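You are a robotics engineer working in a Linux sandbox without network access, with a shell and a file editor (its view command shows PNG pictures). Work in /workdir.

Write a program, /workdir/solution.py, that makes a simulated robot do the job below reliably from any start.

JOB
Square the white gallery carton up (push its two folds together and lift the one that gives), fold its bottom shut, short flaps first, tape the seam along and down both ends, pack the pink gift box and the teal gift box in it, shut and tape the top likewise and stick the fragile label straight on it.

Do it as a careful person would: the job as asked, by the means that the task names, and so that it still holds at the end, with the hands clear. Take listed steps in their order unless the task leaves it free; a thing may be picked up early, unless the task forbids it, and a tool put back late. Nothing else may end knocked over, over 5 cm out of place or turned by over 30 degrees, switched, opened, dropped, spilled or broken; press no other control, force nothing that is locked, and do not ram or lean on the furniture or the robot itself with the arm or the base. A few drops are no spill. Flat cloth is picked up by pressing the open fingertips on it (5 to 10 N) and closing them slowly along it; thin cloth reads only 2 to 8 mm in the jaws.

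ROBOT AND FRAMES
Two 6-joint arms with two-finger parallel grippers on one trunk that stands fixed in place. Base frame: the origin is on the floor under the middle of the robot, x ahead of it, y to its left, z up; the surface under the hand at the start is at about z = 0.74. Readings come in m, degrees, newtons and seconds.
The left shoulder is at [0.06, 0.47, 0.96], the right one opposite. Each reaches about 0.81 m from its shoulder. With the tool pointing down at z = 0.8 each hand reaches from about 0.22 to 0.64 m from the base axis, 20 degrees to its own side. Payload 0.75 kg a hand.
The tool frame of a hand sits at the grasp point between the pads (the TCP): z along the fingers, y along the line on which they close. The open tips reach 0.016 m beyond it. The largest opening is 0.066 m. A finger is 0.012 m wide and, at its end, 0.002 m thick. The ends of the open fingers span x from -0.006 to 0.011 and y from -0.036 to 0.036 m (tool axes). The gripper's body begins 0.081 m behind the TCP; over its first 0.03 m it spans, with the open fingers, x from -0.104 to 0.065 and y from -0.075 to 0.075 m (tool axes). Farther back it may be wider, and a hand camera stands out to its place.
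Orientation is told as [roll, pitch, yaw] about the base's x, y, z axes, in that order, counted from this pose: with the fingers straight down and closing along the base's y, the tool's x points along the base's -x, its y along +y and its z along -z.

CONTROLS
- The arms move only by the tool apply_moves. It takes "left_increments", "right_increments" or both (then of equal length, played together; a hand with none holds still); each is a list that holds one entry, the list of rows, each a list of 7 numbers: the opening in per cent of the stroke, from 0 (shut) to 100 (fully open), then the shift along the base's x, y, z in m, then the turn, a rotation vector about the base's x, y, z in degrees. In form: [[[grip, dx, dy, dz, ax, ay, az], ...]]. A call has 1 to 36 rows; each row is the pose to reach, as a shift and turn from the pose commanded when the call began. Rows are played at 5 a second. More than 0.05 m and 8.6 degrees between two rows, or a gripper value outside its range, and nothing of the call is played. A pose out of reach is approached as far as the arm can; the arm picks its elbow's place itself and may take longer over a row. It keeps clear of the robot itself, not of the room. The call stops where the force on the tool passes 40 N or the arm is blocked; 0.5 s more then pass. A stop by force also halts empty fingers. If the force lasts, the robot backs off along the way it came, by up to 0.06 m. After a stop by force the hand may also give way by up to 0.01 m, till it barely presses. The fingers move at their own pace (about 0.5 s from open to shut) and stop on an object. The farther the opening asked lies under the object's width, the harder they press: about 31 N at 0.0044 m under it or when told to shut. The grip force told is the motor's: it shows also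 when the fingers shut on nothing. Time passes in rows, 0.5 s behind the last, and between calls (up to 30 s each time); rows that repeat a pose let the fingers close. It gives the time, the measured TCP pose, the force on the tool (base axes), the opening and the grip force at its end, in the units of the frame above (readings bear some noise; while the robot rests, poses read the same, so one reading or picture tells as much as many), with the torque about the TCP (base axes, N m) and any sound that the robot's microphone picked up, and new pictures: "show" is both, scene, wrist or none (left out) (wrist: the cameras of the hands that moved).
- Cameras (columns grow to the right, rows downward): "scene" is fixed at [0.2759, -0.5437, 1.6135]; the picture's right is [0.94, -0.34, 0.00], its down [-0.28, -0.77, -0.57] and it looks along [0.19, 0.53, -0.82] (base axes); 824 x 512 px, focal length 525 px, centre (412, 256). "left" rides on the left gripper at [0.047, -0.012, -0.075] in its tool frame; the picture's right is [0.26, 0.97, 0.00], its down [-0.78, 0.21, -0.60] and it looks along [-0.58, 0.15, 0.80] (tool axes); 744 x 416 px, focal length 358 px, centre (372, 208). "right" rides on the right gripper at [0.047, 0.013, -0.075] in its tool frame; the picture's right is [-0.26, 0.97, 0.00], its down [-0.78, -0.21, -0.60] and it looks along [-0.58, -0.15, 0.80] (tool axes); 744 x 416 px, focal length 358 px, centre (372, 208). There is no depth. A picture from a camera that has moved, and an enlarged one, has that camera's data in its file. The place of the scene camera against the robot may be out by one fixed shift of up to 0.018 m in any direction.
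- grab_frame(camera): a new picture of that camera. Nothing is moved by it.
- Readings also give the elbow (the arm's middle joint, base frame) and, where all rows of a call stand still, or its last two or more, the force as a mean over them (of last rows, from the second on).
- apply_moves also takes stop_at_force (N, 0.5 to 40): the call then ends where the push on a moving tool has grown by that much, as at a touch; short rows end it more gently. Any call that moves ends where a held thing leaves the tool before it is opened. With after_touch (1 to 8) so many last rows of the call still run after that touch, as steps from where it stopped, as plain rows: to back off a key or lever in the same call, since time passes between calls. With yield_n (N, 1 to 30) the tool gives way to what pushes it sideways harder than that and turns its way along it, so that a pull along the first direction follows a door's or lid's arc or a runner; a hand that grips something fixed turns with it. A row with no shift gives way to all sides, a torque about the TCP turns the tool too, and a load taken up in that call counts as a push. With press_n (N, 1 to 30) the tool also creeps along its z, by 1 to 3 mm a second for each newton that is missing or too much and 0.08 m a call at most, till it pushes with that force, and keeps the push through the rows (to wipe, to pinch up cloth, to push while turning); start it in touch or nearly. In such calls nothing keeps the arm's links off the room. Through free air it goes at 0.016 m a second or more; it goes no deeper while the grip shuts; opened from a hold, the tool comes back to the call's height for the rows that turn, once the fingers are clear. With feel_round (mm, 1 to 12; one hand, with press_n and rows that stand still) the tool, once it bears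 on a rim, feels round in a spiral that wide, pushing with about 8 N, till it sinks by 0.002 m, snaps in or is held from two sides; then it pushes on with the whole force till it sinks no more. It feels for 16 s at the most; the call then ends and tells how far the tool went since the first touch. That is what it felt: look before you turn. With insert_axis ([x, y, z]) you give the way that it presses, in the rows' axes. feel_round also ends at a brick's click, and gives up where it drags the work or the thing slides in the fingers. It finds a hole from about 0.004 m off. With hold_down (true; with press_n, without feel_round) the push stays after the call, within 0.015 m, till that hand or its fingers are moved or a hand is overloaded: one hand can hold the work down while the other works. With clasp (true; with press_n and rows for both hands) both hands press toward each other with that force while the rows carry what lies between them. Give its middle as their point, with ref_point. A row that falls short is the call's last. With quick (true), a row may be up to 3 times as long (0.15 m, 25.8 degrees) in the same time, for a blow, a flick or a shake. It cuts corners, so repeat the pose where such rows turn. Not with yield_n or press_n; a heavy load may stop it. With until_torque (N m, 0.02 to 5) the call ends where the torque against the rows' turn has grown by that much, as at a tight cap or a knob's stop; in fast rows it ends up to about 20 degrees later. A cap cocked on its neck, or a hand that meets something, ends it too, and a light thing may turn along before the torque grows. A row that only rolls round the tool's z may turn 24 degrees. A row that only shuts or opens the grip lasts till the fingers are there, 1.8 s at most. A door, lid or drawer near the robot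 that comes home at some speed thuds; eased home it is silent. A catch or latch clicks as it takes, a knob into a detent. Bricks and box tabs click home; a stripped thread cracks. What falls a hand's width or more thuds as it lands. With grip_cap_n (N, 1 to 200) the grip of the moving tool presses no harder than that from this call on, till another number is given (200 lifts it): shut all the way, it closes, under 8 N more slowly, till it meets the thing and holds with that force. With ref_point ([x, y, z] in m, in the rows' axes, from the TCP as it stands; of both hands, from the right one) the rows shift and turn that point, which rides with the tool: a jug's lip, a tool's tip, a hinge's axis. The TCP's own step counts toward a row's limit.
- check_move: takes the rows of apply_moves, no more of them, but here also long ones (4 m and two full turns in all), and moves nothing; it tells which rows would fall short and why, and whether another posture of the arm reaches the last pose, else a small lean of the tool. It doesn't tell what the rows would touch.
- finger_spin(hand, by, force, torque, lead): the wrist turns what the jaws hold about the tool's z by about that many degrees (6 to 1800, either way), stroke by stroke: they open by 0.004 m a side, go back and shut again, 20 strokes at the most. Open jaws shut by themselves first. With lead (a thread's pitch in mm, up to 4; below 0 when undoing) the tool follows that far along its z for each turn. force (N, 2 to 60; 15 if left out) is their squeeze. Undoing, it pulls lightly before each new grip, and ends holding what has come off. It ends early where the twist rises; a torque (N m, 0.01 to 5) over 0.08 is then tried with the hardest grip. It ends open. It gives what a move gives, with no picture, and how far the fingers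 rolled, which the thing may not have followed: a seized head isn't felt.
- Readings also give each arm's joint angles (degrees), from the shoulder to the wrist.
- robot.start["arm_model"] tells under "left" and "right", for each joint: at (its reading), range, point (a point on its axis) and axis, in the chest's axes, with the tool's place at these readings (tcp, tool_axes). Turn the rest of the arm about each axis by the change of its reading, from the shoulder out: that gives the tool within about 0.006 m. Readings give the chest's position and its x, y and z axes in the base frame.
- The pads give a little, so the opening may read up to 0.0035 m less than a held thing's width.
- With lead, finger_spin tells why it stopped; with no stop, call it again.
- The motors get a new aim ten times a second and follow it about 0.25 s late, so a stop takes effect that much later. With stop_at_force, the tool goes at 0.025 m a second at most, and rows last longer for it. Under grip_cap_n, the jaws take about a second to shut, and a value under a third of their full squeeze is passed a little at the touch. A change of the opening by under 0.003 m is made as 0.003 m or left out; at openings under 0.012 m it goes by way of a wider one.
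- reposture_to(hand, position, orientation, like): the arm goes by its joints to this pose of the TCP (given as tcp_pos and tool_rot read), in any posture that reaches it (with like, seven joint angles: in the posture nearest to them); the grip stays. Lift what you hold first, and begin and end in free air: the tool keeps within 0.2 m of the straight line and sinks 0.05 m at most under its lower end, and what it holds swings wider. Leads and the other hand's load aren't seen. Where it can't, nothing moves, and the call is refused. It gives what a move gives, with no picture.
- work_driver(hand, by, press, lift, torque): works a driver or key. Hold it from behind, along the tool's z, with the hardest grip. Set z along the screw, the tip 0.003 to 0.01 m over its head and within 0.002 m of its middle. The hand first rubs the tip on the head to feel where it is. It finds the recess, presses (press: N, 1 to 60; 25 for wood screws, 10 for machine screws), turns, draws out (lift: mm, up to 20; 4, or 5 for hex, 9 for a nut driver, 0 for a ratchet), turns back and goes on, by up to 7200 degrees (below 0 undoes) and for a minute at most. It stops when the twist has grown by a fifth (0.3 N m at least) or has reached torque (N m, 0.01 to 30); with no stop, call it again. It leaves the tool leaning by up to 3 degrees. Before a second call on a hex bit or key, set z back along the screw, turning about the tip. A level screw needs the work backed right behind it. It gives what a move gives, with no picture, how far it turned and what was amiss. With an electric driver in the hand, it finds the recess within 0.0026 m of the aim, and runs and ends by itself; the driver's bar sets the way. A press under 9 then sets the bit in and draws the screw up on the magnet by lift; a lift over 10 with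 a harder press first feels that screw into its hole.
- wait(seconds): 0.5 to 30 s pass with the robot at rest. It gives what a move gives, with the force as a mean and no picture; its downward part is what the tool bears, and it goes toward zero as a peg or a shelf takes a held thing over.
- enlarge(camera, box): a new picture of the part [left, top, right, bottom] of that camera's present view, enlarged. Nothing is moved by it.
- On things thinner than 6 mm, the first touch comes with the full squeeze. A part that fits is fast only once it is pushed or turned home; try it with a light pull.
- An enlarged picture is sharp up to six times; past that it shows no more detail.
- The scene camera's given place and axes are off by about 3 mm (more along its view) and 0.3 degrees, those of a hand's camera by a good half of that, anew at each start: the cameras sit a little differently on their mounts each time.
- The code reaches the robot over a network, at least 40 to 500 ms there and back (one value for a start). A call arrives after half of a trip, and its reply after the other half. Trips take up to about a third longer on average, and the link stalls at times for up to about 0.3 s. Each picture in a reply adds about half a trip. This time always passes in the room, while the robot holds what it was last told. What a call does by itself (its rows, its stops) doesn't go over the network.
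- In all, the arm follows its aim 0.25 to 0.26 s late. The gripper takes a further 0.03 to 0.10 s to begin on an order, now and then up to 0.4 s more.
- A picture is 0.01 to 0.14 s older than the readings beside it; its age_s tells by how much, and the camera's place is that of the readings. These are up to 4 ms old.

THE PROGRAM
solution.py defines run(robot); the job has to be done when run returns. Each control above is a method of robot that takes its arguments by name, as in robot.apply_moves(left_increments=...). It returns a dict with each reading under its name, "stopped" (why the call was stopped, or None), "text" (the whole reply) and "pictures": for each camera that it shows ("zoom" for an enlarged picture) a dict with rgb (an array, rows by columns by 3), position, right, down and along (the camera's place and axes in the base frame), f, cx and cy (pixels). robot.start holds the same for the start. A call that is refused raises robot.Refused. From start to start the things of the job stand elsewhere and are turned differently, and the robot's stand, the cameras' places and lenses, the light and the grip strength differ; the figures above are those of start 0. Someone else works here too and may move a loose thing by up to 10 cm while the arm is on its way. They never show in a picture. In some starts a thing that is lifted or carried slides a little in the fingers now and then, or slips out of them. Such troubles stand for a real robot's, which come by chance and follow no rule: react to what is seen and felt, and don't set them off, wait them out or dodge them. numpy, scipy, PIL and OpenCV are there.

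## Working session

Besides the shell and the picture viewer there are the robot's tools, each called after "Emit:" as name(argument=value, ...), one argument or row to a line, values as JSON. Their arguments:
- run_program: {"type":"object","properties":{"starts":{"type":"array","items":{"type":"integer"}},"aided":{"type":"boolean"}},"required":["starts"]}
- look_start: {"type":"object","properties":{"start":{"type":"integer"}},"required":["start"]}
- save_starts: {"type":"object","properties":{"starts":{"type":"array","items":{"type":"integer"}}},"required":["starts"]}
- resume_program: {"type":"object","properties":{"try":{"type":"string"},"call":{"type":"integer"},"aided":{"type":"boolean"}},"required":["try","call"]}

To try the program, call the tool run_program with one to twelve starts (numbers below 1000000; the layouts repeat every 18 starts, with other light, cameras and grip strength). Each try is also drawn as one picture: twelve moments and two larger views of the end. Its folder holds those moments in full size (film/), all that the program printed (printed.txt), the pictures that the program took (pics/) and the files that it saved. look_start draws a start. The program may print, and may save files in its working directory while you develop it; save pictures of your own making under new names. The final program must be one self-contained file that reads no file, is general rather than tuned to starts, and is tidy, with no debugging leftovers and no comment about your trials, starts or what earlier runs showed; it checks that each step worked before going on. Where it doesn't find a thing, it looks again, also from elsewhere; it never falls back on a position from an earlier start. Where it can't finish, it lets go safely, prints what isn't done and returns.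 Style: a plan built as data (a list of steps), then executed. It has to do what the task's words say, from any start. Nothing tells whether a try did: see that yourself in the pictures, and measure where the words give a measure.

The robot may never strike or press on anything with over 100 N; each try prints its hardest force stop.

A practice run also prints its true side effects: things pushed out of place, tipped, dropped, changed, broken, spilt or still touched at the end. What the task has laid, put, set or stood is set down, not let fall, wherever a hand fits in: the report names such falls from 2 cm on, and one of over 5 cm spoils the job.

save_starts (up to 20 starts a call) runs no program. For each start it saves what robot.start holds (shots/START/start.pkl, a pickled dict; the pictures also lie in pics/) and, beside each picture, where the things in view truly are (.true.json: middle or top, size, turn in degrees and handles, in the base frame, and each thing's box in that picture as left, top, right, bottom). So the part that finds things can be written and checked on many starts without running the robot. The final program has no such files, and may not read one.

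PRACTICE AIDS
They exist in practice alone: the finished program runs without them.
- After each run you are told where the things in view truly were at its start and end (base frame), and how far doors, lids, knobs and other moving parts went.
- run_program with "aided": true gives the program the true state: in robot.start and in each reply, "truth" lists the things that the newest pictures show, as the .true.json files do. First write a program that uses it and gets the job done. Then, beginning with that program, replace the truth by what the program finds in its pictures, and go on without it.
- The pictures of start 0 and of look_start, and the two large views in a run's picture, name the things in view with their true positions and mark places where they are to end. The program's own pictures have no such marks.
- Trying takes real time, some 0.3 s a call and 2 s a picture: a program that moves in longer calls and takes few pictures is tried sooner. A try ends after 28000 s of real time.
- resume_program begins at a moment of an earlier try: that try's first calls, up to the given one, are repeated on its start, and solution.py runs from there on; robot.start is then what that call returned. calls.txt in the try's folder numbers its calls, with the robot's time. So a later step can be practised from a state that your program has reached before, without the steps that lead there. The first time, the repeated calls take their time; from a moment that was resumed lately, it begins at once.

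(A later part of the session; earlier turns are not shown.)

View /workdir/runs/115_start23/film.png

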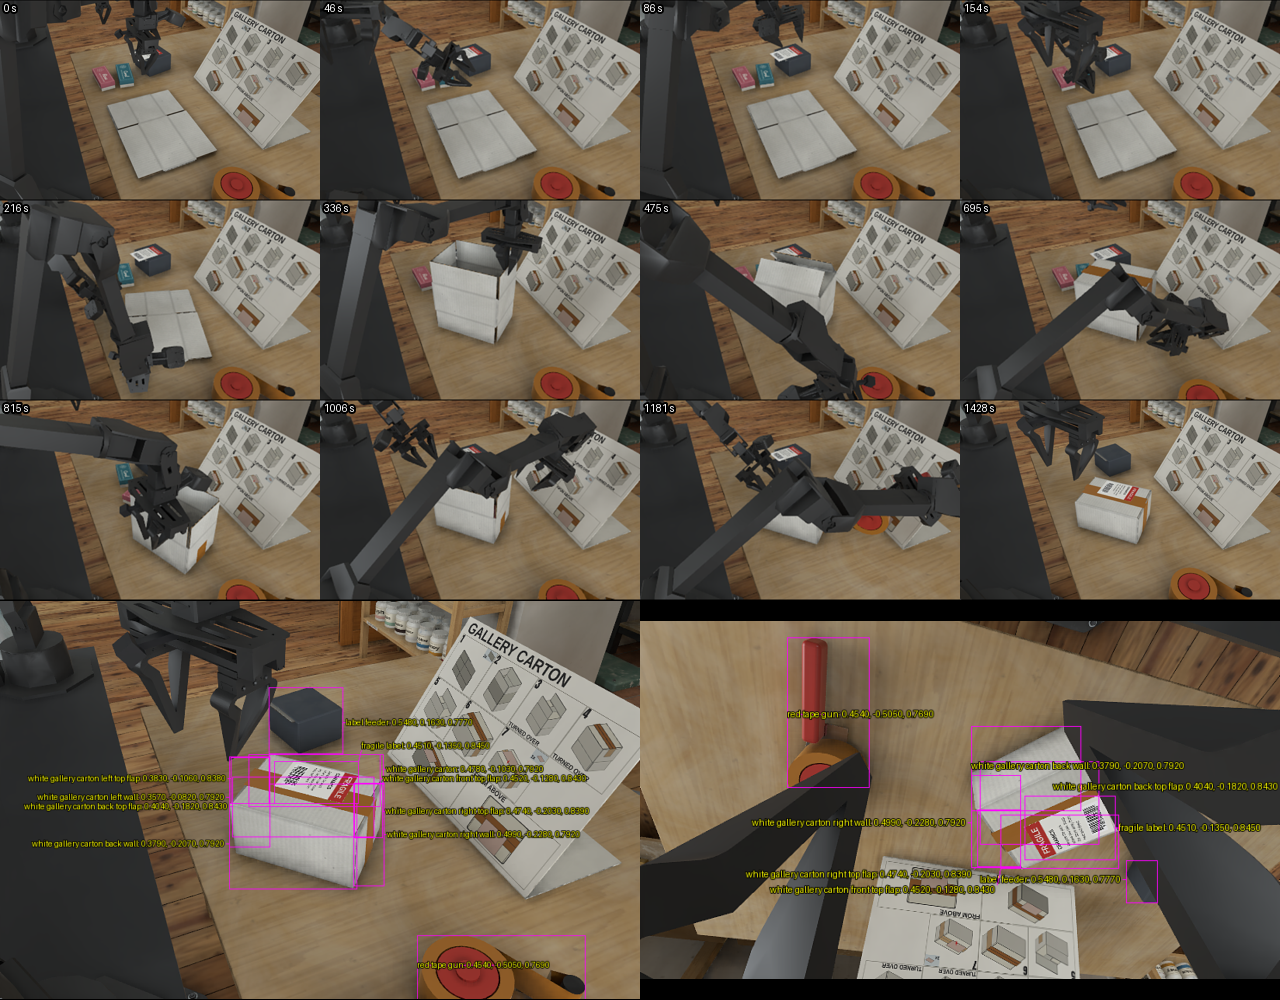

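```bash
cd /workdir; ls pics | head -80
```

```text
cal2.png
cal6.png
cal7.png
m.png
m_scene0.png
m_scene1.png
m_scene2.png
n.png
r023.png
r024.png
```

Emit:
run_program(
  starts=[20,21,24,25,26,27,28,32,34,48],
  aided=true,
)

```text
start 20: the program ran to its end; ended at 1426 s after 685 calls; force stops 0; side effects: none; picture: runs/116_start20/film.png
truly, at the start (base frame, m): pink gift box middle [0.408, 0.117, 0.757], turned -95.0 degrees; white gallery carton inside top [0.475, -0.12, 0.813], turned -90.0 degrees; teal gift box middle [0.548, 0.159, 0.757], turned -75.0 degrees; fragile label middle [0.647, 0.14, 0.815], turned -91.0 degrees; white gallery carton left bottom flap middle [0.438, -0.09, 0.748], turned to 0.0 degrees (shut 90.0, open 0.0); white gallery carton front bottom flap middle [0.434, -0.12, 0.742], turned to 0.0 degrees (shut 90.0, open 0.0); white gallery carton back bottom flap middle [0.434, -0.26, 0.751], turned to 0.0 degrees (shut 90.0, open 0.0); white gallery carton left wall middle [0.52, -0.09, 0.748], turned to 2.0 degrees (shut 90.0, open 0.0); white gallery carton right bottom flap middle [0.438, -0.29, 0.744], turned to -0.0 degrees (shut 90.0, open 0.0); label feeder middle [0.673, 0.14, 0.777], turned -91.0 degrees; white gallery carton back wall middle [0.52, -0.26, 0.751], turned to 178.0 degrees (shut 90.0, open 0.0); white gallery carton left top flap middle [0.602, -0.09, 0.748], turned to 0.0 degrees (shut 90.0, open 0.0)
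truly, at the end (base frame, m): white gallery carton middle [0.473, -0.097, 0.792], turned -46.0 degrees; fragile label middle [0.447, -0.13, 0.845], turned -136.0 degrees; red tape gun middle [0.556, -0.54, 0.769], turned 2.0 degrees
truly, parts that move: white gallery carton left bottom flap turns from 90 (shut) to 0 (open) degrees: 0 at the start, 0 to 157.1 on the way, 89.7 at the end; white gallery carton front bottom flap turns from 90 (shut) to 0 (open) degrees: 0 at the start, -1.5 to 90.5 on the way, 90 at the end; white gallery carton back bottom flap turns from 90 (shut) to 0 (open) degrees: 0 at the start, -1.5 to 90.4 on the way, 90 at the end; white gallery carton left wall turns from 90 (shut) to 0 (open) degrees: 2 at the start, 2 to 135 on the way, 87.7 at the end; white gallery carton right bottom flap turns from 90 (shut) to 0 (open) degrees: -0 at the start, -0 to 157.3 on the way, 89.7 at the end; white gallery carton back wall turns from 90 (shut) to 0 (open) degrees: 178 at the start, 45 to 178 on the way, 92.3 at the end; white gallery carton left top flap turns from 90 (shut) to 0 (open) degrees: 0 at the start, 0 to 157.3 on the way, 95.1 at the end; white gallery carton front top flap turns from 90 (shut) to 0 (open) degrees: 0 at the start, -1.9 to 90.5 on the way, 90.5 at the end

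start 21: the program ran to its end; ended at 1424 s after 685 calls; force stops 0; side effects: none; picture: runs/116_start21/film.png
truly, at the start (base frame, m): white gallery carton middle [0.42, -0.02, 0.742], turned -90.0 degrees; pink gift box middle [0.307, 0.255, 0.757], turned -101.0 degrees; white gallery carton inside top [0.375, -0.02, 0.813], turned -90.0 degrees; teal gift box middle [0.438, 0.261, 0.757], turned -112.0 degrees; fragile label middle [0.54, 0.263, 0.815], turned -86.0 degrees; white gallery carton left bottom flap middle [0.338, 0.01, 0.748], turned to 0.0 degrees (shut 90.0, open 0.0); white gallery carton front bottom flap middle [0.334, -0.02, 0.742], turned to 0.0 degrees (shut 90.0, open 0.0); white gallery carton left wall middle [0.42, 0.01, 0.748], turned to 2.0 degrees (shut 90.0, open 0.0); white gallery carton back bottom flap middle [0.334, -0.16, 0.751], turned to 0.0 degrees (shut 90.0, open 0.0); white gallery carton back wall middle [0.42, -0.16, 0.751], turned to 178.0 degrees (shut 90.0, open 0.0); white gallery carton right bottom flap middle [0.338, -0.19, 0.744], turned to -0.0 degrees (shut 90.0, open 0.0); white gallery carton right wall middle [0.42, -0.19, 0.744], turned to 2.0 degrees (shut 90.0, open 0.0); white gallery carton left top flap middle [0.502, 0.01, 0.748], turned to 0.0 degrees (shut 90.0, open 0.0); white gallery carton front top flap middle [0.506, -0.02, 0.742], turned to 0.0 degrees (shut 90.0, open 0.0); white gallery carton back top flap middle [0.506, -0.16, 0.751], turned to 0.0 degrees (shut 90.0, open 0.0); label feeder middle [0.566, 0.265, 0.777], turned -86.0 degrees
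truly, at the end (base frame, m): white gallery carton middle [0.476, -0.096, 0.792], turned -47.0 degrees; fragile label middle [0.447, -0.129, 0.845], turned -137.0 degrees; label feeder middle [0.565, 0.264, 0.777], turned -87.0 degrees; red tape gun middle [0.462, -0.437, 0.769], turned 0.0 degrees
truly, parts that move: white gallery carton left bottom flap turns from 90 (shut) to 0 (open) degrees: 0 at the start, -0.5 to 155.8 on the way, 89.7 at the end; white gallery carton front bottom flap turns from 90 (shut) to 0 (open) degrees: 0 at the start, -1.5 to 90.6 on the way, 90 at the end; white gallery carton left wall turns from 90 (shut) to 0 (open) degrees: 2 at the start, 2 to 135 on the way, 88.2 at the end; white gallery carton back bottom flap turns from 90 (shut) to 0 (open) degrees: 0 at the start, -1.4 to 90.6 on the way, 90 at the end; white gallery carton back wall turns from 90 (shut) to 0 (open) degrees: 178 at the start, 45 to 178 on the way, 91.8 at the end; white gallery carton right bottom flap turns from 90 (shut) to 0 (open) degrees: -0 at the start, -0 to 158.2 on the way, 89.7 at the end; white gallery carton right wall turns from 90 (shut) to 0 (open) degrees: 2 at the start, 2 to 135 on the way, 88.2 at the end; white gallery carton left top flap turns from 90 (shut) to 0 (open) degrees: 0 at the start, 0 to 162.8 on the way, 98.5 at the end

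start 24: the program ran to its end; ended at 1357 s after 669 calls; force stops 0; side effects: none; picture: runs/116_start24/film.png
truly, at the start (base frame, m): pink gift box middle [0.379, 0.22, 0.757], turned -93.0 degrees; white gallery carton inside top [0.425, -0.02, 0.813], turned -90.0 degrees; teal gift box middle [0.473, 0.229, 0.757], turned -105.0 degrees; fragile label middle [0.585, 0.26, 0.815], turned -93.0 degrees; white gallery carton front bottom flap middle [0.384, -0.02, 0.742], turned to 0.0 degrees (shut 90.0, open 0.0); white gallery carton left bottom flap middle [0.388, 0.01, 0.748], turned to 0.0 degrees (shut 90.0, open 0.0); white gallery carton back bottom flap middle [0.384, -0.16, 0.751], turned to 0.0 degrees (shut 90.0, open 0.0); white gallery carton left wall middle [0.47, 0.01, 0.748], turned to 2.0 degrees (shut 90.0, open 0.0); white gallery carton back wall middle [0.47, -0.16, 0.751], turned to 178.0 degrees (shut 90.0, open 0.0); label feeder middle [0.611, 0.259, 0.777], turned -93.0 degrees; white gallery carton left top flap middle [0.552, 0.01, 0.748], turned to 0.0 degrees (shut 90.0, open 0.0); white gallery carton front top flap middle [0.556, -0.02, 0.742], turned to 0.0 degrees (shut 90.0, open 0.0); white gallery carton back top flap middle [0.556, -0.16, 0.751], turned to 0.0 degrees (shut 90.0, open 0.0)
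truly, at the end (base frame, m): white gallery carton middle [0.474, -0.106, 0.792], turned -46.0 degrees; fragile label middle [0.446, -0.134, 0.845], turned -136.0 degrees; white gallery carton back top flap middle [0.397, -0.181, 0.843], turned to 90.5 degrees (shut 90.0, open 0.0); white gallery carton back wall middle [0.371, -0.206, 0.792], turned to 90.5 degrees (shut 90.0, open 0.0); red tape gun middle [0.5, -0.453, 0.769], turned 11.0 degrees; white gallery carton right top flap middle [0.468, -0.204, 0.836], turned to 94.4 degrees (shut 90.0, open 0.0); white gallery carton right wall middle [0.493, -0.23, 0.792], turned to 89.5 degrees (shut 90.0, open 0.0); white gallery carton back bottom flap middle [0.397, -0.181, 0.742], turned to 90.0 degrees (shut 90.0, open 0.0); white gallery carton front top flap middle [0.448, -0.13, 0.843], turned to 90.7 degrees (shut 90.0, open 0.0); white gallery carton left top flap middle [0.377, -0.108, 0.836], turned to 95.8 degrees (shut 90.0, open 0.0); white gallery carton left wall middle [0.352, -0.082, 0.792], turned to 89.5 degrees (shut 90.0, open 0.0); label feeder middle [0.611, 0.259, 0.777], turned -93.0 degrees
truly, parts that move: white gallery carton front bottom flap turns from 90 (shut) to 0 (open) degrees: 0 at the start, -1.5 to 90.9 on the way, 90 at the end; white gallery carton left bottom flap turns from 90 (shut) to 0 (open) degrees: 0 at the start, -0.2 to 159.9 on the way, 89.7 at the end; white gallery carton back bottom flap turns from 90 (shut) to 0 (open) degrees: 0 at the start, -1.5 to 90.8 on the way, 90 at the end; white gallery carton left wall turns from 90 (shut) to 0 (open) degrees: 2 at the start, 2 to 135 on the way, 89.5 at the end; white gallery carton back wall turns from 90 (shut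) to 0 (open) degrees: 178 at the start, 45 to 178 on the way, 90.5 at the end; white gallery carton left top flap turns from 90 (shut) to 0 (open) degrees: 0 at the start, 0 to 157.5 on the way, 95.8 at the end; white gallery carton front top flap turns from 90 (shut) to 0 (open) degrees: 0 at the start, -1.1 to 90.8 on the way, 90.7 at the end; white gallery carton back top flap turns from 90 (shut) to 0 (open) degrees: 0 at the start, -0.3 to 90.6 on the way, 90.5 at the end

start 25: the program ran to its end; ended at 1306 s after 653 calls; force stops 0; side effects: none; picture: runs/116_start25/film.png
truly, at the start (base frame, m): pink gift box middle [0.302, 0.265, 0.757], turned -81.0 degrees; white gallery carton inside top [0.375, -0.02, 0.813], turned -90.0 degrees; teal gift box middle [0.408, 0.231, 0.757], turned -88.0 degrees; fragile label middle [0.542, 0.253, 0.815], turned -86.0 degrees; white gallery carton front bottom flap middle [0.334, -0.02, 0.742], turned to 0.0 degrees (shut 90.0, open 0.0); white gallery carton left bottom flap middle [0.338, 0.01, 0.748], turned to 0.0 degrees (shut 90.0, open 0.0); white gallery carton back bottom flap middle [0.334, -0.16, 0.751], turned to 0.0 degrees (shut 90.0, open 0.0); label feeder middle [0.568, 0.254, 0.777], turned -86.0 degrees; white gallery carton left wall middle [0.42, 0.01, 0.748], turned to 2.0 degrees (shut 90.0, open 0.0); white gallery carton back wall middle [0.42, -0.16, 0.751], turned to 178.0 degrees (shut 90.0, open 0.0); white gallery carton right bottom flap middle [0.338, -0.19, 0.744], turned to -0.0 degrees (shut 90.0, open 0.0); white gallery carton right wall middle [0.42, -0.19, 0.744], turned to 2.0 degrees (shut 90.0, open 0.0); white gallery carton left top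 flap middle [0.502, 0.01, 0.748], turned to 0.0 degrees (shut 90.0, open 0.0); white gallery carton front top flap middle [0.506, -0.02, 0.742], turned to 0.0 degrees (shut 90.0, open 0.0); white gallery carton back top flap middle [0.506, -0.16, 0.751], turned to 0.0 degrees (shut 90.0, open 0.0); white gallery carton right top flap middle [0.502, -0.19, 0.744], turned to -0.0 degrees (shut 90.0, open 0.0)
truly, at the end (base frame, m): white gallery carton middle [0.485, -0.101, 0.792], turned -46.0 degrees; pink gift box middle [0.465, -0.185, 0.764], turned -137.0 degrees; teal gift box middle [0.419, -0.138, 0.763], turned 44.0 degrees; fragile label middle [0.542, 0.253, 0.815], turned -86.0 degrees; red tape gun middle [0.275, -0.54, 0.767], turned 54.0 degrees; white gallery carton back top flap middle [0.404, -0.187, 0.868], turned to 45.0 degrees (shut 90.0, open 0.0); white gallery carton back wall middle [0.386, -0.205, 0.792], turned to 92.4 degrees (shut 90.0, open 0.0); white gallery carton right top flap middle [0.48, -0.202, 0.84], turned to 88.3 degrees (shut 90.0, open 0.0); white gallery carton right wall middle [0.506, -0.226, 0.792], turned to 87.6 degrees (shut 90.0, open 0.0); white gallery carton left top flap middle [0.39, -0.104, 0.836], turned to 94.7 degrees (shut 90.0, open 0.0); white gallery carton front top flap middle [0.468, -0.118, 0.87], turned to 42.1 degrees (shut 90.0, open 0.0); label feeder middle [0.568, 0.254, 0.777], turned -86.0 degrees; white gallery carton left wall middle [0.364, -0.08, 0.792], turned to 87.6 degrees (shut 90.0, open 0.0)
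truly, parts that move: white gallery carton front bottom flap turns from 90 (shut) to 0 (open) degrees: 0 at the start, -1.5 to 90.6 on the way, 90.2 at the end; white gallery carton left bottom flap turns from 90 (shut) to 0 (open) degrees: 0 at the start, -0.6 to 160.3 on the way, 89.9 at the end; white gallery carton back bottom flap turns from 90 (shut) to 0 (open) degrees: 0 at the start, -1.5 to 90.4 on the way, 90.2 at the end; white gallery carton left wall turns from 90 (shut) to 0 (open) degrees: 2 at the start, 2 to 135 on the way, 87.6 at the end; white gallery carton back wall turns from 90 (shut) to 0 (open) degrees: 178 at the start, 45 to 178 on the way, 92.4 at the end; white gallery carton right bottom flap turns from 90 (shut) to 0 (open) degrees: -0 at the start, -0 to 155.4 on the way, 89.9 at the end; white gallery carton right wall turns from 90 (shut) to 0 (open) degrees: 2 at the start, 2 to 135 on the way, 87.6 at the end; white gallery carton left top flap turns from 90 (shut) to 0 (open) degrees: 0 at the start, 0 to 158.5 on the way, 94.7 at the end

start 26: the program ran to its end; ended at 486 s after 231 calls; force stops 0; side effects: none; picture: runs/116_start26/film.png
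truly, at the start (base frame, m): white gallery carton middle [0.42, -0.02, 0.742], turned -90.0 degrees; pink gift box middle [0.304, 0.223, 0.757], turned -79.0 degrees; white gallery carton inside top [0.375, -0.02, 0.813], turned -90.0 degrees; teal gift box middle [0.434, 0.27, 0.757], turned -120.0 degrees; fragile label middle [0.548, 0.262, 0.815], turned -82.0 degrees; white gallery carton left bottom flap middle [0.338, 0.01, 0.748], turned to 0.0 degrees (shut 90.0, open 0.0); white gallery carton front bottom flap middle [0.334, -0.02, 0.742], turned to 0.0 degrees (shut 90.0, open 0.0); label feeder middle [0.574, 0.266, 0.777], turned -82.0 degrees; white gallery carton left wall middle [0.42, 0.01, 0.748], turned to 2.0 degrees (shut 90.0, open 0.0); white gallery carton back bottom flap middle [0.334, -0.16, 0.751], turned to 0.0 degrees (shut 90.0, open 0.0); white gallery carton back wall middle [0.42, -0.16, 0.751], turned to 178.0 degrees (shut 90.0, open 0.0); white gallery carton left top flap middle [0.502, 0.01, 0.748], turned to 0.0 degrees (shut 90.0, open 0.0); white gallery carton front top flap middle [0.506, -0.02, 0.742], turned to 0.0 degrees (shut 90.0, open 0.0); white gallery carton back top flap middle [0.506, -0.16, 0.751], turned to 0.0 degrees (shut 90.0, open 0.0)
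truly, at the end (base frame, m): white gallery carton middle [0.477, -0.1, 0.861], turned 132.0 degrees; pink gift box middle [0.304, 0.223, 0.757], turned -79.0 degrees; white gallery carton inside top [0.424, -0.148, 0.906], turned 132.0 degrees; teal gift box middle [0.434, 0.27, 0.757], turned -120.0 degrees; fragile label middle [0.548, 0.262, 0.815], turned -82.0 degrees; red tape gun middle [0.448, -0.415, 0.769], turned -12.0 degrees; white gallery carton back wall middle [0.367, -0.191, 0.861], turned to 92.8 degrees (shut 90.0, open 0.0); white gallery carton back bottom flap middle [0.386, -0.174, 0.937], turned to 46.6 degrees (shut 90.0, open 0.0); white gallery carton left bottom flap middle [0.468, -0.193, 0.906], turned to 93.8 degrees (shut 90.0, open 0.0); white gallery carton left wall middle [0.49, -0.221, 0.861], turned to 87.2 degrees (shut 90.0, open 0.0); white gallery carton back top flap middle [0.367, -0.19, 0.775], turned to 2.0 degrees (shut 90.0, open 0.0); white gallery carton left top flap middle [0.49, -0.221, 0.779], turned to 0.0 degrees (shut 90.0, open 0.0); white gallery carton right bottom flap middle [0.376, -0.097, 0.904], turned to 96.0 degrees (shut 90.0, open 0.0); white gallery carton front bottom flap middle [0.458, -0.118, 0.936], turned to 48.7 degrees (shut 90.0, open 0.0); label feeder middle [0.574, 0.266, 0.777], turned -82.0 degrees; white gallery carton right wall middle [0.354, -0.07, 0.861], turned to 87.2 degrees (shut 90.0, open 0.0)
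truly, parts that move: white gallery carton left bottom flap turns from 90 (shut) to 0 (open) degrees: 0 at the start, -0.4 to 155.5 on the way, 93.8 at the end; white gallery carton front bottom flap turns from 90 (shut) to 0 (open) degrees: 0 at the start, -1.4 to 84.4 on the way, 48.7 at the end; white gallery carton left wall turns from 90 (shut) to 0 (open) degrees: 2 at the start, 2 to 135 on the way, 87.2 at the end; white gallery carton back bottom flap turns from 90 (shut) to 0 (open) degrees: 0 at the start, -0.4 to 81.4 on the way, 46.6 at the end; white gallery carton back wall turns from 90 (shut) to 0 (open) degrees: 178 at the start, 45 to 178 on the way, 92.8 at the end; white gallery carton left top flap turns from 90 (shut) to 0 (open) degrees: 0 at the start, 0 to 0 on the way, 0 at the end; white gallery carton front top flap turns from 90 (shut) to 0 (open) degrees: 0 at the start, -2.2 to 1.5 on the way, -0.9 at the end; white gallery carton back top flap turns from 90 (shut) to 0 (open) degrees: 0 at the start, -0.8 to 4.3 on the way, 2 at the end

start 27: the program ran to its end; ended at 1656 s after 769 calls; force stops 0; side effects: none; picture: runs/116_start27/film.png
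truly, at the start (base frame, m): white gallery carton middle [0.47, -0.12, 0.742], turned -90.0 degrees; pink gift box middle [0.38, 0.121, 0.757], turned -83.0 degrees; white gallery carton inside top [0.425, -0.12, 0.813], turned -90.0 degrees; teal gift box middle [0.477, 0.134, 0.757], turned -87.0 degrees; fragile label middle [0.584, 0.148, 0.815], turned -88.0 degrees; white gallery carton back bottom flap middle [0.384, -0.26, 0.751], turned to 0.0 degrees (shut 90.0, open 0.0); white gallery carton front bottom flap middle [0.384, -0.12, 0.742], turned to 0.0 degrees (shut 90.0, open 0.0); white gallery carton left bottom flap middle [0.388, -0.09, 0.748], turned to 0.0 degrees (shut 90.0, open 0.0); white gallery carton right bottom flap middle [0.388, -0.29, 0.744], turned to -0.0 degrees (shut 90.0, open 0.0); white gallery carton back wall middle [0.47, -0.26, 0.751], turned to 178.0 degrees (shut 90.0, open 0.0); white gallery carton left wall middle [0.47, -0.09, 0.748], turned to 2.0 degrees (shut 90.0, open 0.0); white gallery carton right wall middle [0.47, -0.29, 0.744], turned to 2.0 degrees (shut 90.0, open 0.0); white gallery carton back top flap middle [0.556, -0.26, 0.751], turned to 0.0 degrees (shut 90.0, open 0.0); white gallery carton front top flap middle [0.556, -0.12, 0.742], turned to 0.0 degrees (shut 90.0, open 0.0); white gallery carton left top flap middle [0.552, -0.09, 0.748], turned to 0.0 degrees (shut 90.0, open 0.0); white gallery carton right top flap middle [0.552, -0.29, 0.744], turned to -0.0 degrees (shut 90.0, open 0.0)
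truly, at the end (base frame, m): white gallery carton middle [0.475, -0.099, 0.792], turned -44.0 degrees; fragile label middle [0.449, -0.132, 0.845], turned -135.0 degrees; red tape gun middle [0.511, -0.551, 0.769], turned 9.0 degrees; white gallery carton back wall middle [0.379, -0.205, 0.792], turned to 92.2 degrees (shut 90.0, open 0.0); label feeder middle [0.61, 0.15, 0.777], turned -88.0 degrees
truly, parts that move: white gallery carton back bottom flap turns from 90 (shut) to 0 (open) degrees: 0 at the start, -1.5 to 90.5 on the way, 90 at the end; white gallery carton front bottom flap turns from 90 (shut) to 0 (open) degrees: 0 at the start, -1.4 to 90.6 on the way, 90 at the end; white gallery carton left bottom flap turns from 90 (shut) to 0 (open) degrees: 0 at the start, 0 to 159 on the way, 89.7 at the end; white gallery carton right bottom flap turns from 90 (shut) to 0 (open) degrees: -0 at the start, -0 to 154.2 on the way, 89.7 at the end; white gallery carton back wall turns from 90 (shut) to 0 (open) degrees: 178 at the start, 45 to 178 on the way, 92.2 at the end; white gallery carton left wall turns from 90 (shut) to 0 (open) degrees: 2 at the start, 2 to 135 on the way, 87.8 at the end; white gallery carton right wall turns from 90 (shut) to 0 (open) degrees: 2 at the start, 2 to 135 on the way, 87.8 at the end; white gallery carton back top flap turns from 90 (shut) to 0 (open) degrees: 0 at the start, -1.1 to 90.5 on the way, 90.3 at the end

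start 28: the program ran to its end; ended at 1424 s after 689 calls; force stops 0; side effects: teal gift box was let fall 2 cm into its place; picture: runs/116_start28/film.png
truly, at the start (base frame, m): white gallery carton middle [0.47, -0.07, 0.742], turned -90.0 degrees; pink gift box middle [0.384, 0.211, 0.757], turned -86.0 degrees; white gallery carton inside top [0.425, -0.07, 0.813], turned -90.0 degrees; teal gift box middle [0.47, 0.209, 0.757], turned -83.0 degrees; fragile label middle [0.586, 0.203, 0.815], turned -84.0 degrees; white gallery carton left bottom flap middle [0.388, -0.04, 0.748], turned to 0.0 degrees (shut 90.0, open 0.0); white gallery carton front bottom flap middle [0.384, -0.07, 0.742], turned to 0.0 degrees (shut 90.0, open 0.0); white gallery carton back bottom flap middle [0.384, -0.21, 0.751], turned to 0.0 degrees (shut 90.0, open 0.0); white gallery carton left wall middle [0.47, -0.04, 0.748], turned to 2.0 degrees (shut 90.0, open 0.0); label feeder middle [0.612, 0.205, 0.777], turned -84.0 degrees; white gallery carton right bottom flap middle [0.388, -0.24, 0.744], turned to -0.0 degrees (shut 90.0, open 0.0); white gallery carton back wall middle [0.47, -0.21, 0.751], turned to 178.0 degrees (shut 90.0, open 0.0); white gallery carton right wall middle [0.47, -0.24, 0.744], turned to 2.0 degrees (shut 90.0, open 0.0); white gallery carton left top flap middle [0.552, -0.04, 0.748], turned to 0.0 degrees (shut 90.0, open 0.0); white gallery carton front top flap middle [0.556, -0.07, 0.742], turned to 0.0 degrees (shut 90.0, open 0.0); white gallery carton back top flap middle [0.556, -0.21, 0.751], turned to 0.0 degrees (shut 90.0, open 0.0)
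truly, at the end (base frame, m): white gallery carton middle [0.48, -0.1, 0.792], turned -45.0 degrees; fragile label middle [0.452, -0.135, 0.845], turned -135.0 degrees; red tape gun middle [0.511, -0.508, 0.769], turned -18.0 degrees; label feeder middle [0.612, 0.205, 0.777], turned -84.0 degrees
truly, parts that move: white gallery carton left bottom flap turns from 90 (shut) to 0 (open) degrees: 0 at the start, 0 to 158.6 on the way, 89.7 at the end; white gallery carton front bottom flap turns from 90 (shut) to 0 (open) degrees: 0 at the start, -1.4 to 90.8 on the way, 90 at the end; white gallery carton back bottom flap turns from 90 (shut) to 0 (open) degrees: 0 at the start, -1 to 90.9 on the way, 90 at the end; white gallery carton left wall turns from 90 (shut) to 0 (open) degrees: 2 at the start, 2 to 135 on the way, 89.1 at the end; white gallery carton right bottom flap turns from 90 (shut) to 0 (open) degrees: -0 at the start, -0 to 155.2 on the way, 89.7 at the end; white gallery carton back wall turns from 90 (shut) to 0 (open) degrees: 178 at the start, 45 to 178 on the way, 90.9 at the end; white gallery carton right wall turns from 90 (shut) to 0 (open) degrees: 2 at the start, 2 to 135 on the way, 89.1 at the end; white gallery carton left top flap turns from 90 (shut) to 0 (open) degrees: 0 at the start, 0 to 143.7 on the way, 90 at the end

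start 32: the program ran to its end; ended at 1469 s after 689 calls; force stops 0; side effects: none; picture: runs/116_start32/film.png
truly, at the start (base frame, m): white gallery carton middle [0.52, -0.12, 0.742], turned -90.0 degrees; pink gift box middle [0.42, 0.136, 0.757], turned -100.0 degrees; white gallery carton inside top [0.475, -0.12, 0.813], turned -90.0 degrees; teal gift box middle [0.527, 0.148, 0.757], turned -85.0 degrees; fragile label middle [0.638, 0.158, 0.815], turned -85.0 degrees; white gallery carton back bottom flap middle [0.434, -0.26, 0.751], turned to 0.0 degrees (shut 90.0, open 0.0); white gallery carton front bottom flap middle [0.434, -0.12, 0.742], turned to 0.0 degrees (shut 90.0, open 0.0); white gallery carton left bottom flap middle [0.438, -0.09, 0.748], turned to 0.0 degrees (shut 90.0, open 0.0); white gallery carton back wall middle [0.52, -0.26, 0.751], turned to 178.0 degrees (shut 90.0, open 0.0); white gallery carton left wall middle [0.52, -0.09, 0.748], turned to 2.0 degrees (shut 90.0, open 0.0); white gallery carton back top flap middle [0.606, -0.26, 0.751], turned to 0.0 degrees (shut 90.0, open 0.0); white gallery carton left top flap middle [0.602, -0.09, 0.748], turned to 0.0 degrees (shut 90.0, open 0.0); white gallery carton front top flap middle [0.606, -0.12, 0.742], turned to 0.0 degrees (shut 90.0, open 0.0); red tape gun middle [0.519, -0.521, 0.769], turned 8.0 degrees
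truly, at the end (base frame, m): white gallery carton middle [0.48, -0.101, 0.792], turned -46.0 degrees; fragile label middle [0.45, -0.133, 0.845], turned -136.0 degrees; red tape gun middle [0.515, -0.522, 0.769], turned 8.0 degrees; white gallery carton back wall middle [0.377, -0.201, 0.792], turned to 90.6 degrees (shut 90.0, open 0.0); white gallery carton back top flap middle [0.403, -0.176, 0.843], turned to 90.5 degrees (shut 90.0, open 0.0); white gallery carton right top flap middle [0.474, -0.199, 0.838], turned to 92.5 degrees (shut 90.0, open 0.0); white gallery carton right wall middle [0.499, -0.224, 0.792], turned to 89.4 degrees (shut 90.0, open 0.0); white gallery carton front top flap middle [0.454, -0.125, 0.843], turned to 90.5 degrees (shut 90.0, open 0.0); white gallery carton left top flap middle [0.383, -0.103, 0.837], turned to 93.1 degrees (shut 90.0, open 0.0)
truly, parts that move: white gallery carton back bottom flap turns from 90 (shut) to 0 (open) degrees: 0 at the start, -1.5 to 90.8 on the way, 90 at the end; white gallery carton front bottom flap turns from 90 (shut) to 0 (open) degrees: 0 at the start, -1.5 to 90.8 on the way, 90 at the end; white gallery carton left bottom flap turns from 90 (shut) to 0 (open) degrees: 0 at the start, 0 to 159.4 on the way, 89.7 at the end; white gallery carton back wall turns from 90 (shut) to 0 (open) degrees: 178 at the start, 45 to 178 on the way, 90.6 at the end; white gallery carton left wall turns from 90 (shut) to 0 (open) degrees: 2 at the start, 2 to 135 on the way, 89.4 at the end; white gallery carton back top flap turns from 90 (shut) to 0 (open) degrees: 0 at the start, -0.4 to 90.6 on the way, 90.5 at the end; white gallery carton left top flap turns from 90 (shut) to 0 (open) degrees: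 0 at the start, 0 to 152.4 on the way, 93.1 at the end; white gallery carton front top flap turns from 90 (shut) to 0 (open) degrees: 0 at the start, -1.1 to 90.7 on the way, 90.5 at the end

start 34: the program ran to its end; ended at 1520 s after 701 calls; force stops 0; side effects: none; picture: runs/116_start34/film.png
truly, at the start (base frame, m): white gallery carton middle [0.42, -0.02, 0.742], turned -90.0 degrees; pink gift box middle [0.306, 0.225, 0.757], turned -108.0 degrees; white gallery carton inside top [0.375, -0.02, 0.813], turned -90.0 degrees; teal gift box middle [0.43, 0.257, 0.757], turned -107.0 degrees; fragile label middle [0.55, 0.254, 0.815], turned -86.0 degrees; white gallery carton left bottom flap middle [0.338, 0.01, 0.748], turned to 0.0 degrees (shut 90.0, open 0.0); white gallery carton front bottom flap middle [0.334, -0.02, 0.742], turned to 0.0 degrees (shut 90.0, open 0.0); white gallery carton left wall middle [0.42, 0.01, 0.748], turned to 2.0 degrees (shut 90.0, open 0.0); white gallery carton back bottom flap middle [0.334, -0.16, 0.751], turned to 0.0 degrees (shut 90.0, open 0.0); white gallery carton right bottom flap middle [0.338, -0.19, 0.744], turned to -0.0 degrees (shut 90.0, open 0.0); white gallery carton back wall middle [0.42, -0.16, 0.751], turned to 178.0 degrees (shut 90.0, open 0.0); label feeder middle [0.575, 0.256, 0.777], turned -86.0 degrees; white gallery carton left top flap middle [0.502, 0.01, 0.748], turned to 0.0 degrees (shut 90.0, open 0.0); white gallery carton front top flap middle [0.506, -0.02, 0.742], turned to 0.0 degrees (shut 90.0, open 0.0); white gallery carton right wall middle [0.42, -0.19, 0.744], turned to 2.0 degrees (shut 90.0, open 0.0); white gallery carton back top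 flap middle [0.506, -0.16, 0.751], turned to 0.0 degrees (shut 90.0, open 0.0)
truly, at the end (base frame, m): white gallery carton middle [0.468, -0.093, 0.792], turned -44.0 degrees; fragile label middle [0.441, -0.126, 0.845], turned -134.0 degrees; white gallery carton back top flap middle [0.397, -0.175, 0.843], turned to 90.2 degrees (shut 90.0, open 0.0); label feeder middle [0.575, 0.256, 0.777], turned -86.0 degrees; white gallery carton back wall middle [0.372, -0.2, 0.792], turned to 92.5 degrees (shut 90.0, open 0.0); white gallery carton right top flap middle [0.466, -0.194, 0.839], turned to 90.4 degrees (shut 90.0, open 0.0); white gallery carton left top flap middle [0.373, -0.1, 0.837], turned to 92.7 degrees (shut 90.0, open 0.0); white gallery carton front top flap middle [0.443, -0.119, 0.843], turned to 90.4 degrees (shut 90.0, open 0.0); red tape gun middle [0.455, -0.444, 0.769], turned 5.0 degrees; white gallery carton right wall middle [0.493, -0.218, 0.792], turned to 87.5 degrees (shut 90.0, open 0.0); white gallery carton back bottom flap middle [0.397, -0.175, 0.742], turned to 90.0 degrees (shut 90.0, open 0.0); white gallery carton left wall middle [0.347, -0.076, 0.792], turned to 87.5 degrees (shut 90.0, open 0.0)
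truly, parts that move: white gallery carton left bottom flap turns from 90 (shut) to 0 (open) degrees: 0 at the start, -0.4 to 160.1 on the way, 89.7 at the end; white gallery carton front bottom flap turns from 90 (shut) to 0 (open) degrees: 0 at the start, -1.5 to 90.6 on the way, 90 at the end; white gallery carton left wall turns from 90 (shut) to 0 (open) degrees: 2 at the start, 2 to 135 on the way, 87.5 at the end; white gallery carton back bottom flap turns from 90 (shut) to 0 (open) degrees: 0 at the start, -0.6 to 90.5 on the way, 90 at the end; white gallery carton right bottom flap turns from 90 (shut) to 0 (open) degrees: -0 at the start, -0 to 158.4 on the way, 89.7 at the end; white gallery carton back wall turns from 90 (shut) to 0 (open) degrees: 178 at the start, 45 to 178 on the way, 92.5 at the end; white gallery carton left top flap turns from 90 (shut) to 0 (open) degrees: 0 at the start, 0 to 157.9 on the way, 92.7 at the end; white gallery carton front top flap turns from 90 (shut) to 0 (open) degrees: 0 at the start, -2.6 to 90.5 on the way, 90.4 at the end

start 48: the program ran to its end; ended at 1590 s after 742 calls; force stops 0; side effects: none; picture: runs/116_start48/film.png
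truly, at the start (base frame, m): white gallery carton middle [0.467, -0.122, 0.742], turned -91.0 degrees; pink gift box middle [0.384, 0.135, 0.757], turned -81.0 degrees; white gallery carton inside top [0.423, -0.121, 0.813], turned -91.0 degrees; teal gift box middle [0.475, 0.17, 0.757], turned -82.0 degrees; fragile label middle [0.595, 0.151, 0.815], turned -95.0 degrees; white gallery carton left bottom flap middle [0.385, -0.091, 0.748], turned to 0.0 degrees (shut 90.0, open 0.0); white gallery carton front bottom flap middle [0.381, -0.121, 0.742], turned to 0.0 degrees (shut 90.0, open 0.0); white gallery carton left wall middle [0.468, -0.092, 0.748], turned to 2.0 degrees (shut 90.0, open 0.0); white gallery carton back bottom flap middle [0.379, -0.261, 0.751], turned to 0.0 degrees (shut 90.0, open 0.0); white gallery carton right bottom flap middle [0.383, -0.291, 0.744], turned to -0.0 degrees (shut 90.0, open 0.0); white gallery carton back wall middle [0.466, -0.262, 0.751], turned to 178.0 degrees (shut 90.0, open 0.0); white gallery carton left top flap middle [0.55, -0.093, 0.748], turned to 0.0 degrees (shut 90.0, open 0.0); white gallery carton front top flap middle [0.554, -0.123, 0.742], turned to 0.0 degrees (shut 90.0, open 0.0); white gallery carton right wall middle [0.465, -0.292, 0.744], turned to 2.0 degrees (shut 90.0, open 0.0); white gallery carton back top flap middle [0.552, -0.263, 0.751], turned to 0.0 degrees (shut 90.0, open 0.0); white gallery carton right top flap middle [0.548, -0.293, 0.744], turned to -0.0 degrees (shut 90.0, open 0.0)
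truly, at the end (base frame, m): white gallery carton middle [0.47, -0.1, 0.792], turned -46.0 degrees; fragile label middle [0.443, -0.133, 0.846], turned -136.0 degrees; red tape gun middle [0.504, -0.529, 0.769], turned -3.0 degrees; white gallery carton back wall middle [0.37, -0.203, 0.792], turned to 91.8 degrees (shut 90.0, open 0.0); white gallery carton back top flap middle [0.395, -0.178, 0.843], turned to 90.3 degrees (shut 90.0, open 0.0); white gallery carton right top flap middle [0.465, -0.2, 0.839], turned to 90.7 degrees (shut 90.0, open 0.0); white gallery carton right wall middle [0.491, -0.225, 0.792], turned to 88.2 degrees (shut 90.0, open 0.0); white gallery carton front top flap middle [0.445, -0.125, 0.843], turned to 90.4 degrees (shut 90.0, open 0.0)
truly, parts that move: white gallery carton left bottom flap turns from 90 (shut) to 0 (open) degrees: 0 at the start, -0.5 to 153.9 on the way, 89.7 at the end; white gallery carton front bottom flap turns from 90 (shut) to 0 (open) degrees: 0 at the start, -1.5 to 90.5 on the way, 90 at the end; white gallery carton left wall turns from 90 (shut) to 0 (open) degrees: 2 at the start, 2 to 135 on the way, 88.2 at the end; white gallery carton back bottom flap turns from 90 (shut) to 0 (open) degrees: 0 at the start, -0.6 to 90.5 on the way, 90 at the end; white gallery carton right bottom flap turns from 90 (shut) to 0 (open) degrees: -0 at the start, -0 to 157.1 on the way, 89.7 at the end; white gallery carton back wall turns from 90 (shut) to 0 (open) degrees: 178 at the start, 45 to 178 on the way, 91.8 at the end; white gallery carton left top flap turns from 90 (shut) to 0 (open) degrees: 0 at the start, 0 to 157.1 on the way, 92 at the end; white gallery carton front top flap turns from 90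 (shut) to 0 (open) degrees: 0 at the start, -2.2 to 90.5 on the way, 90.4 at the end
```

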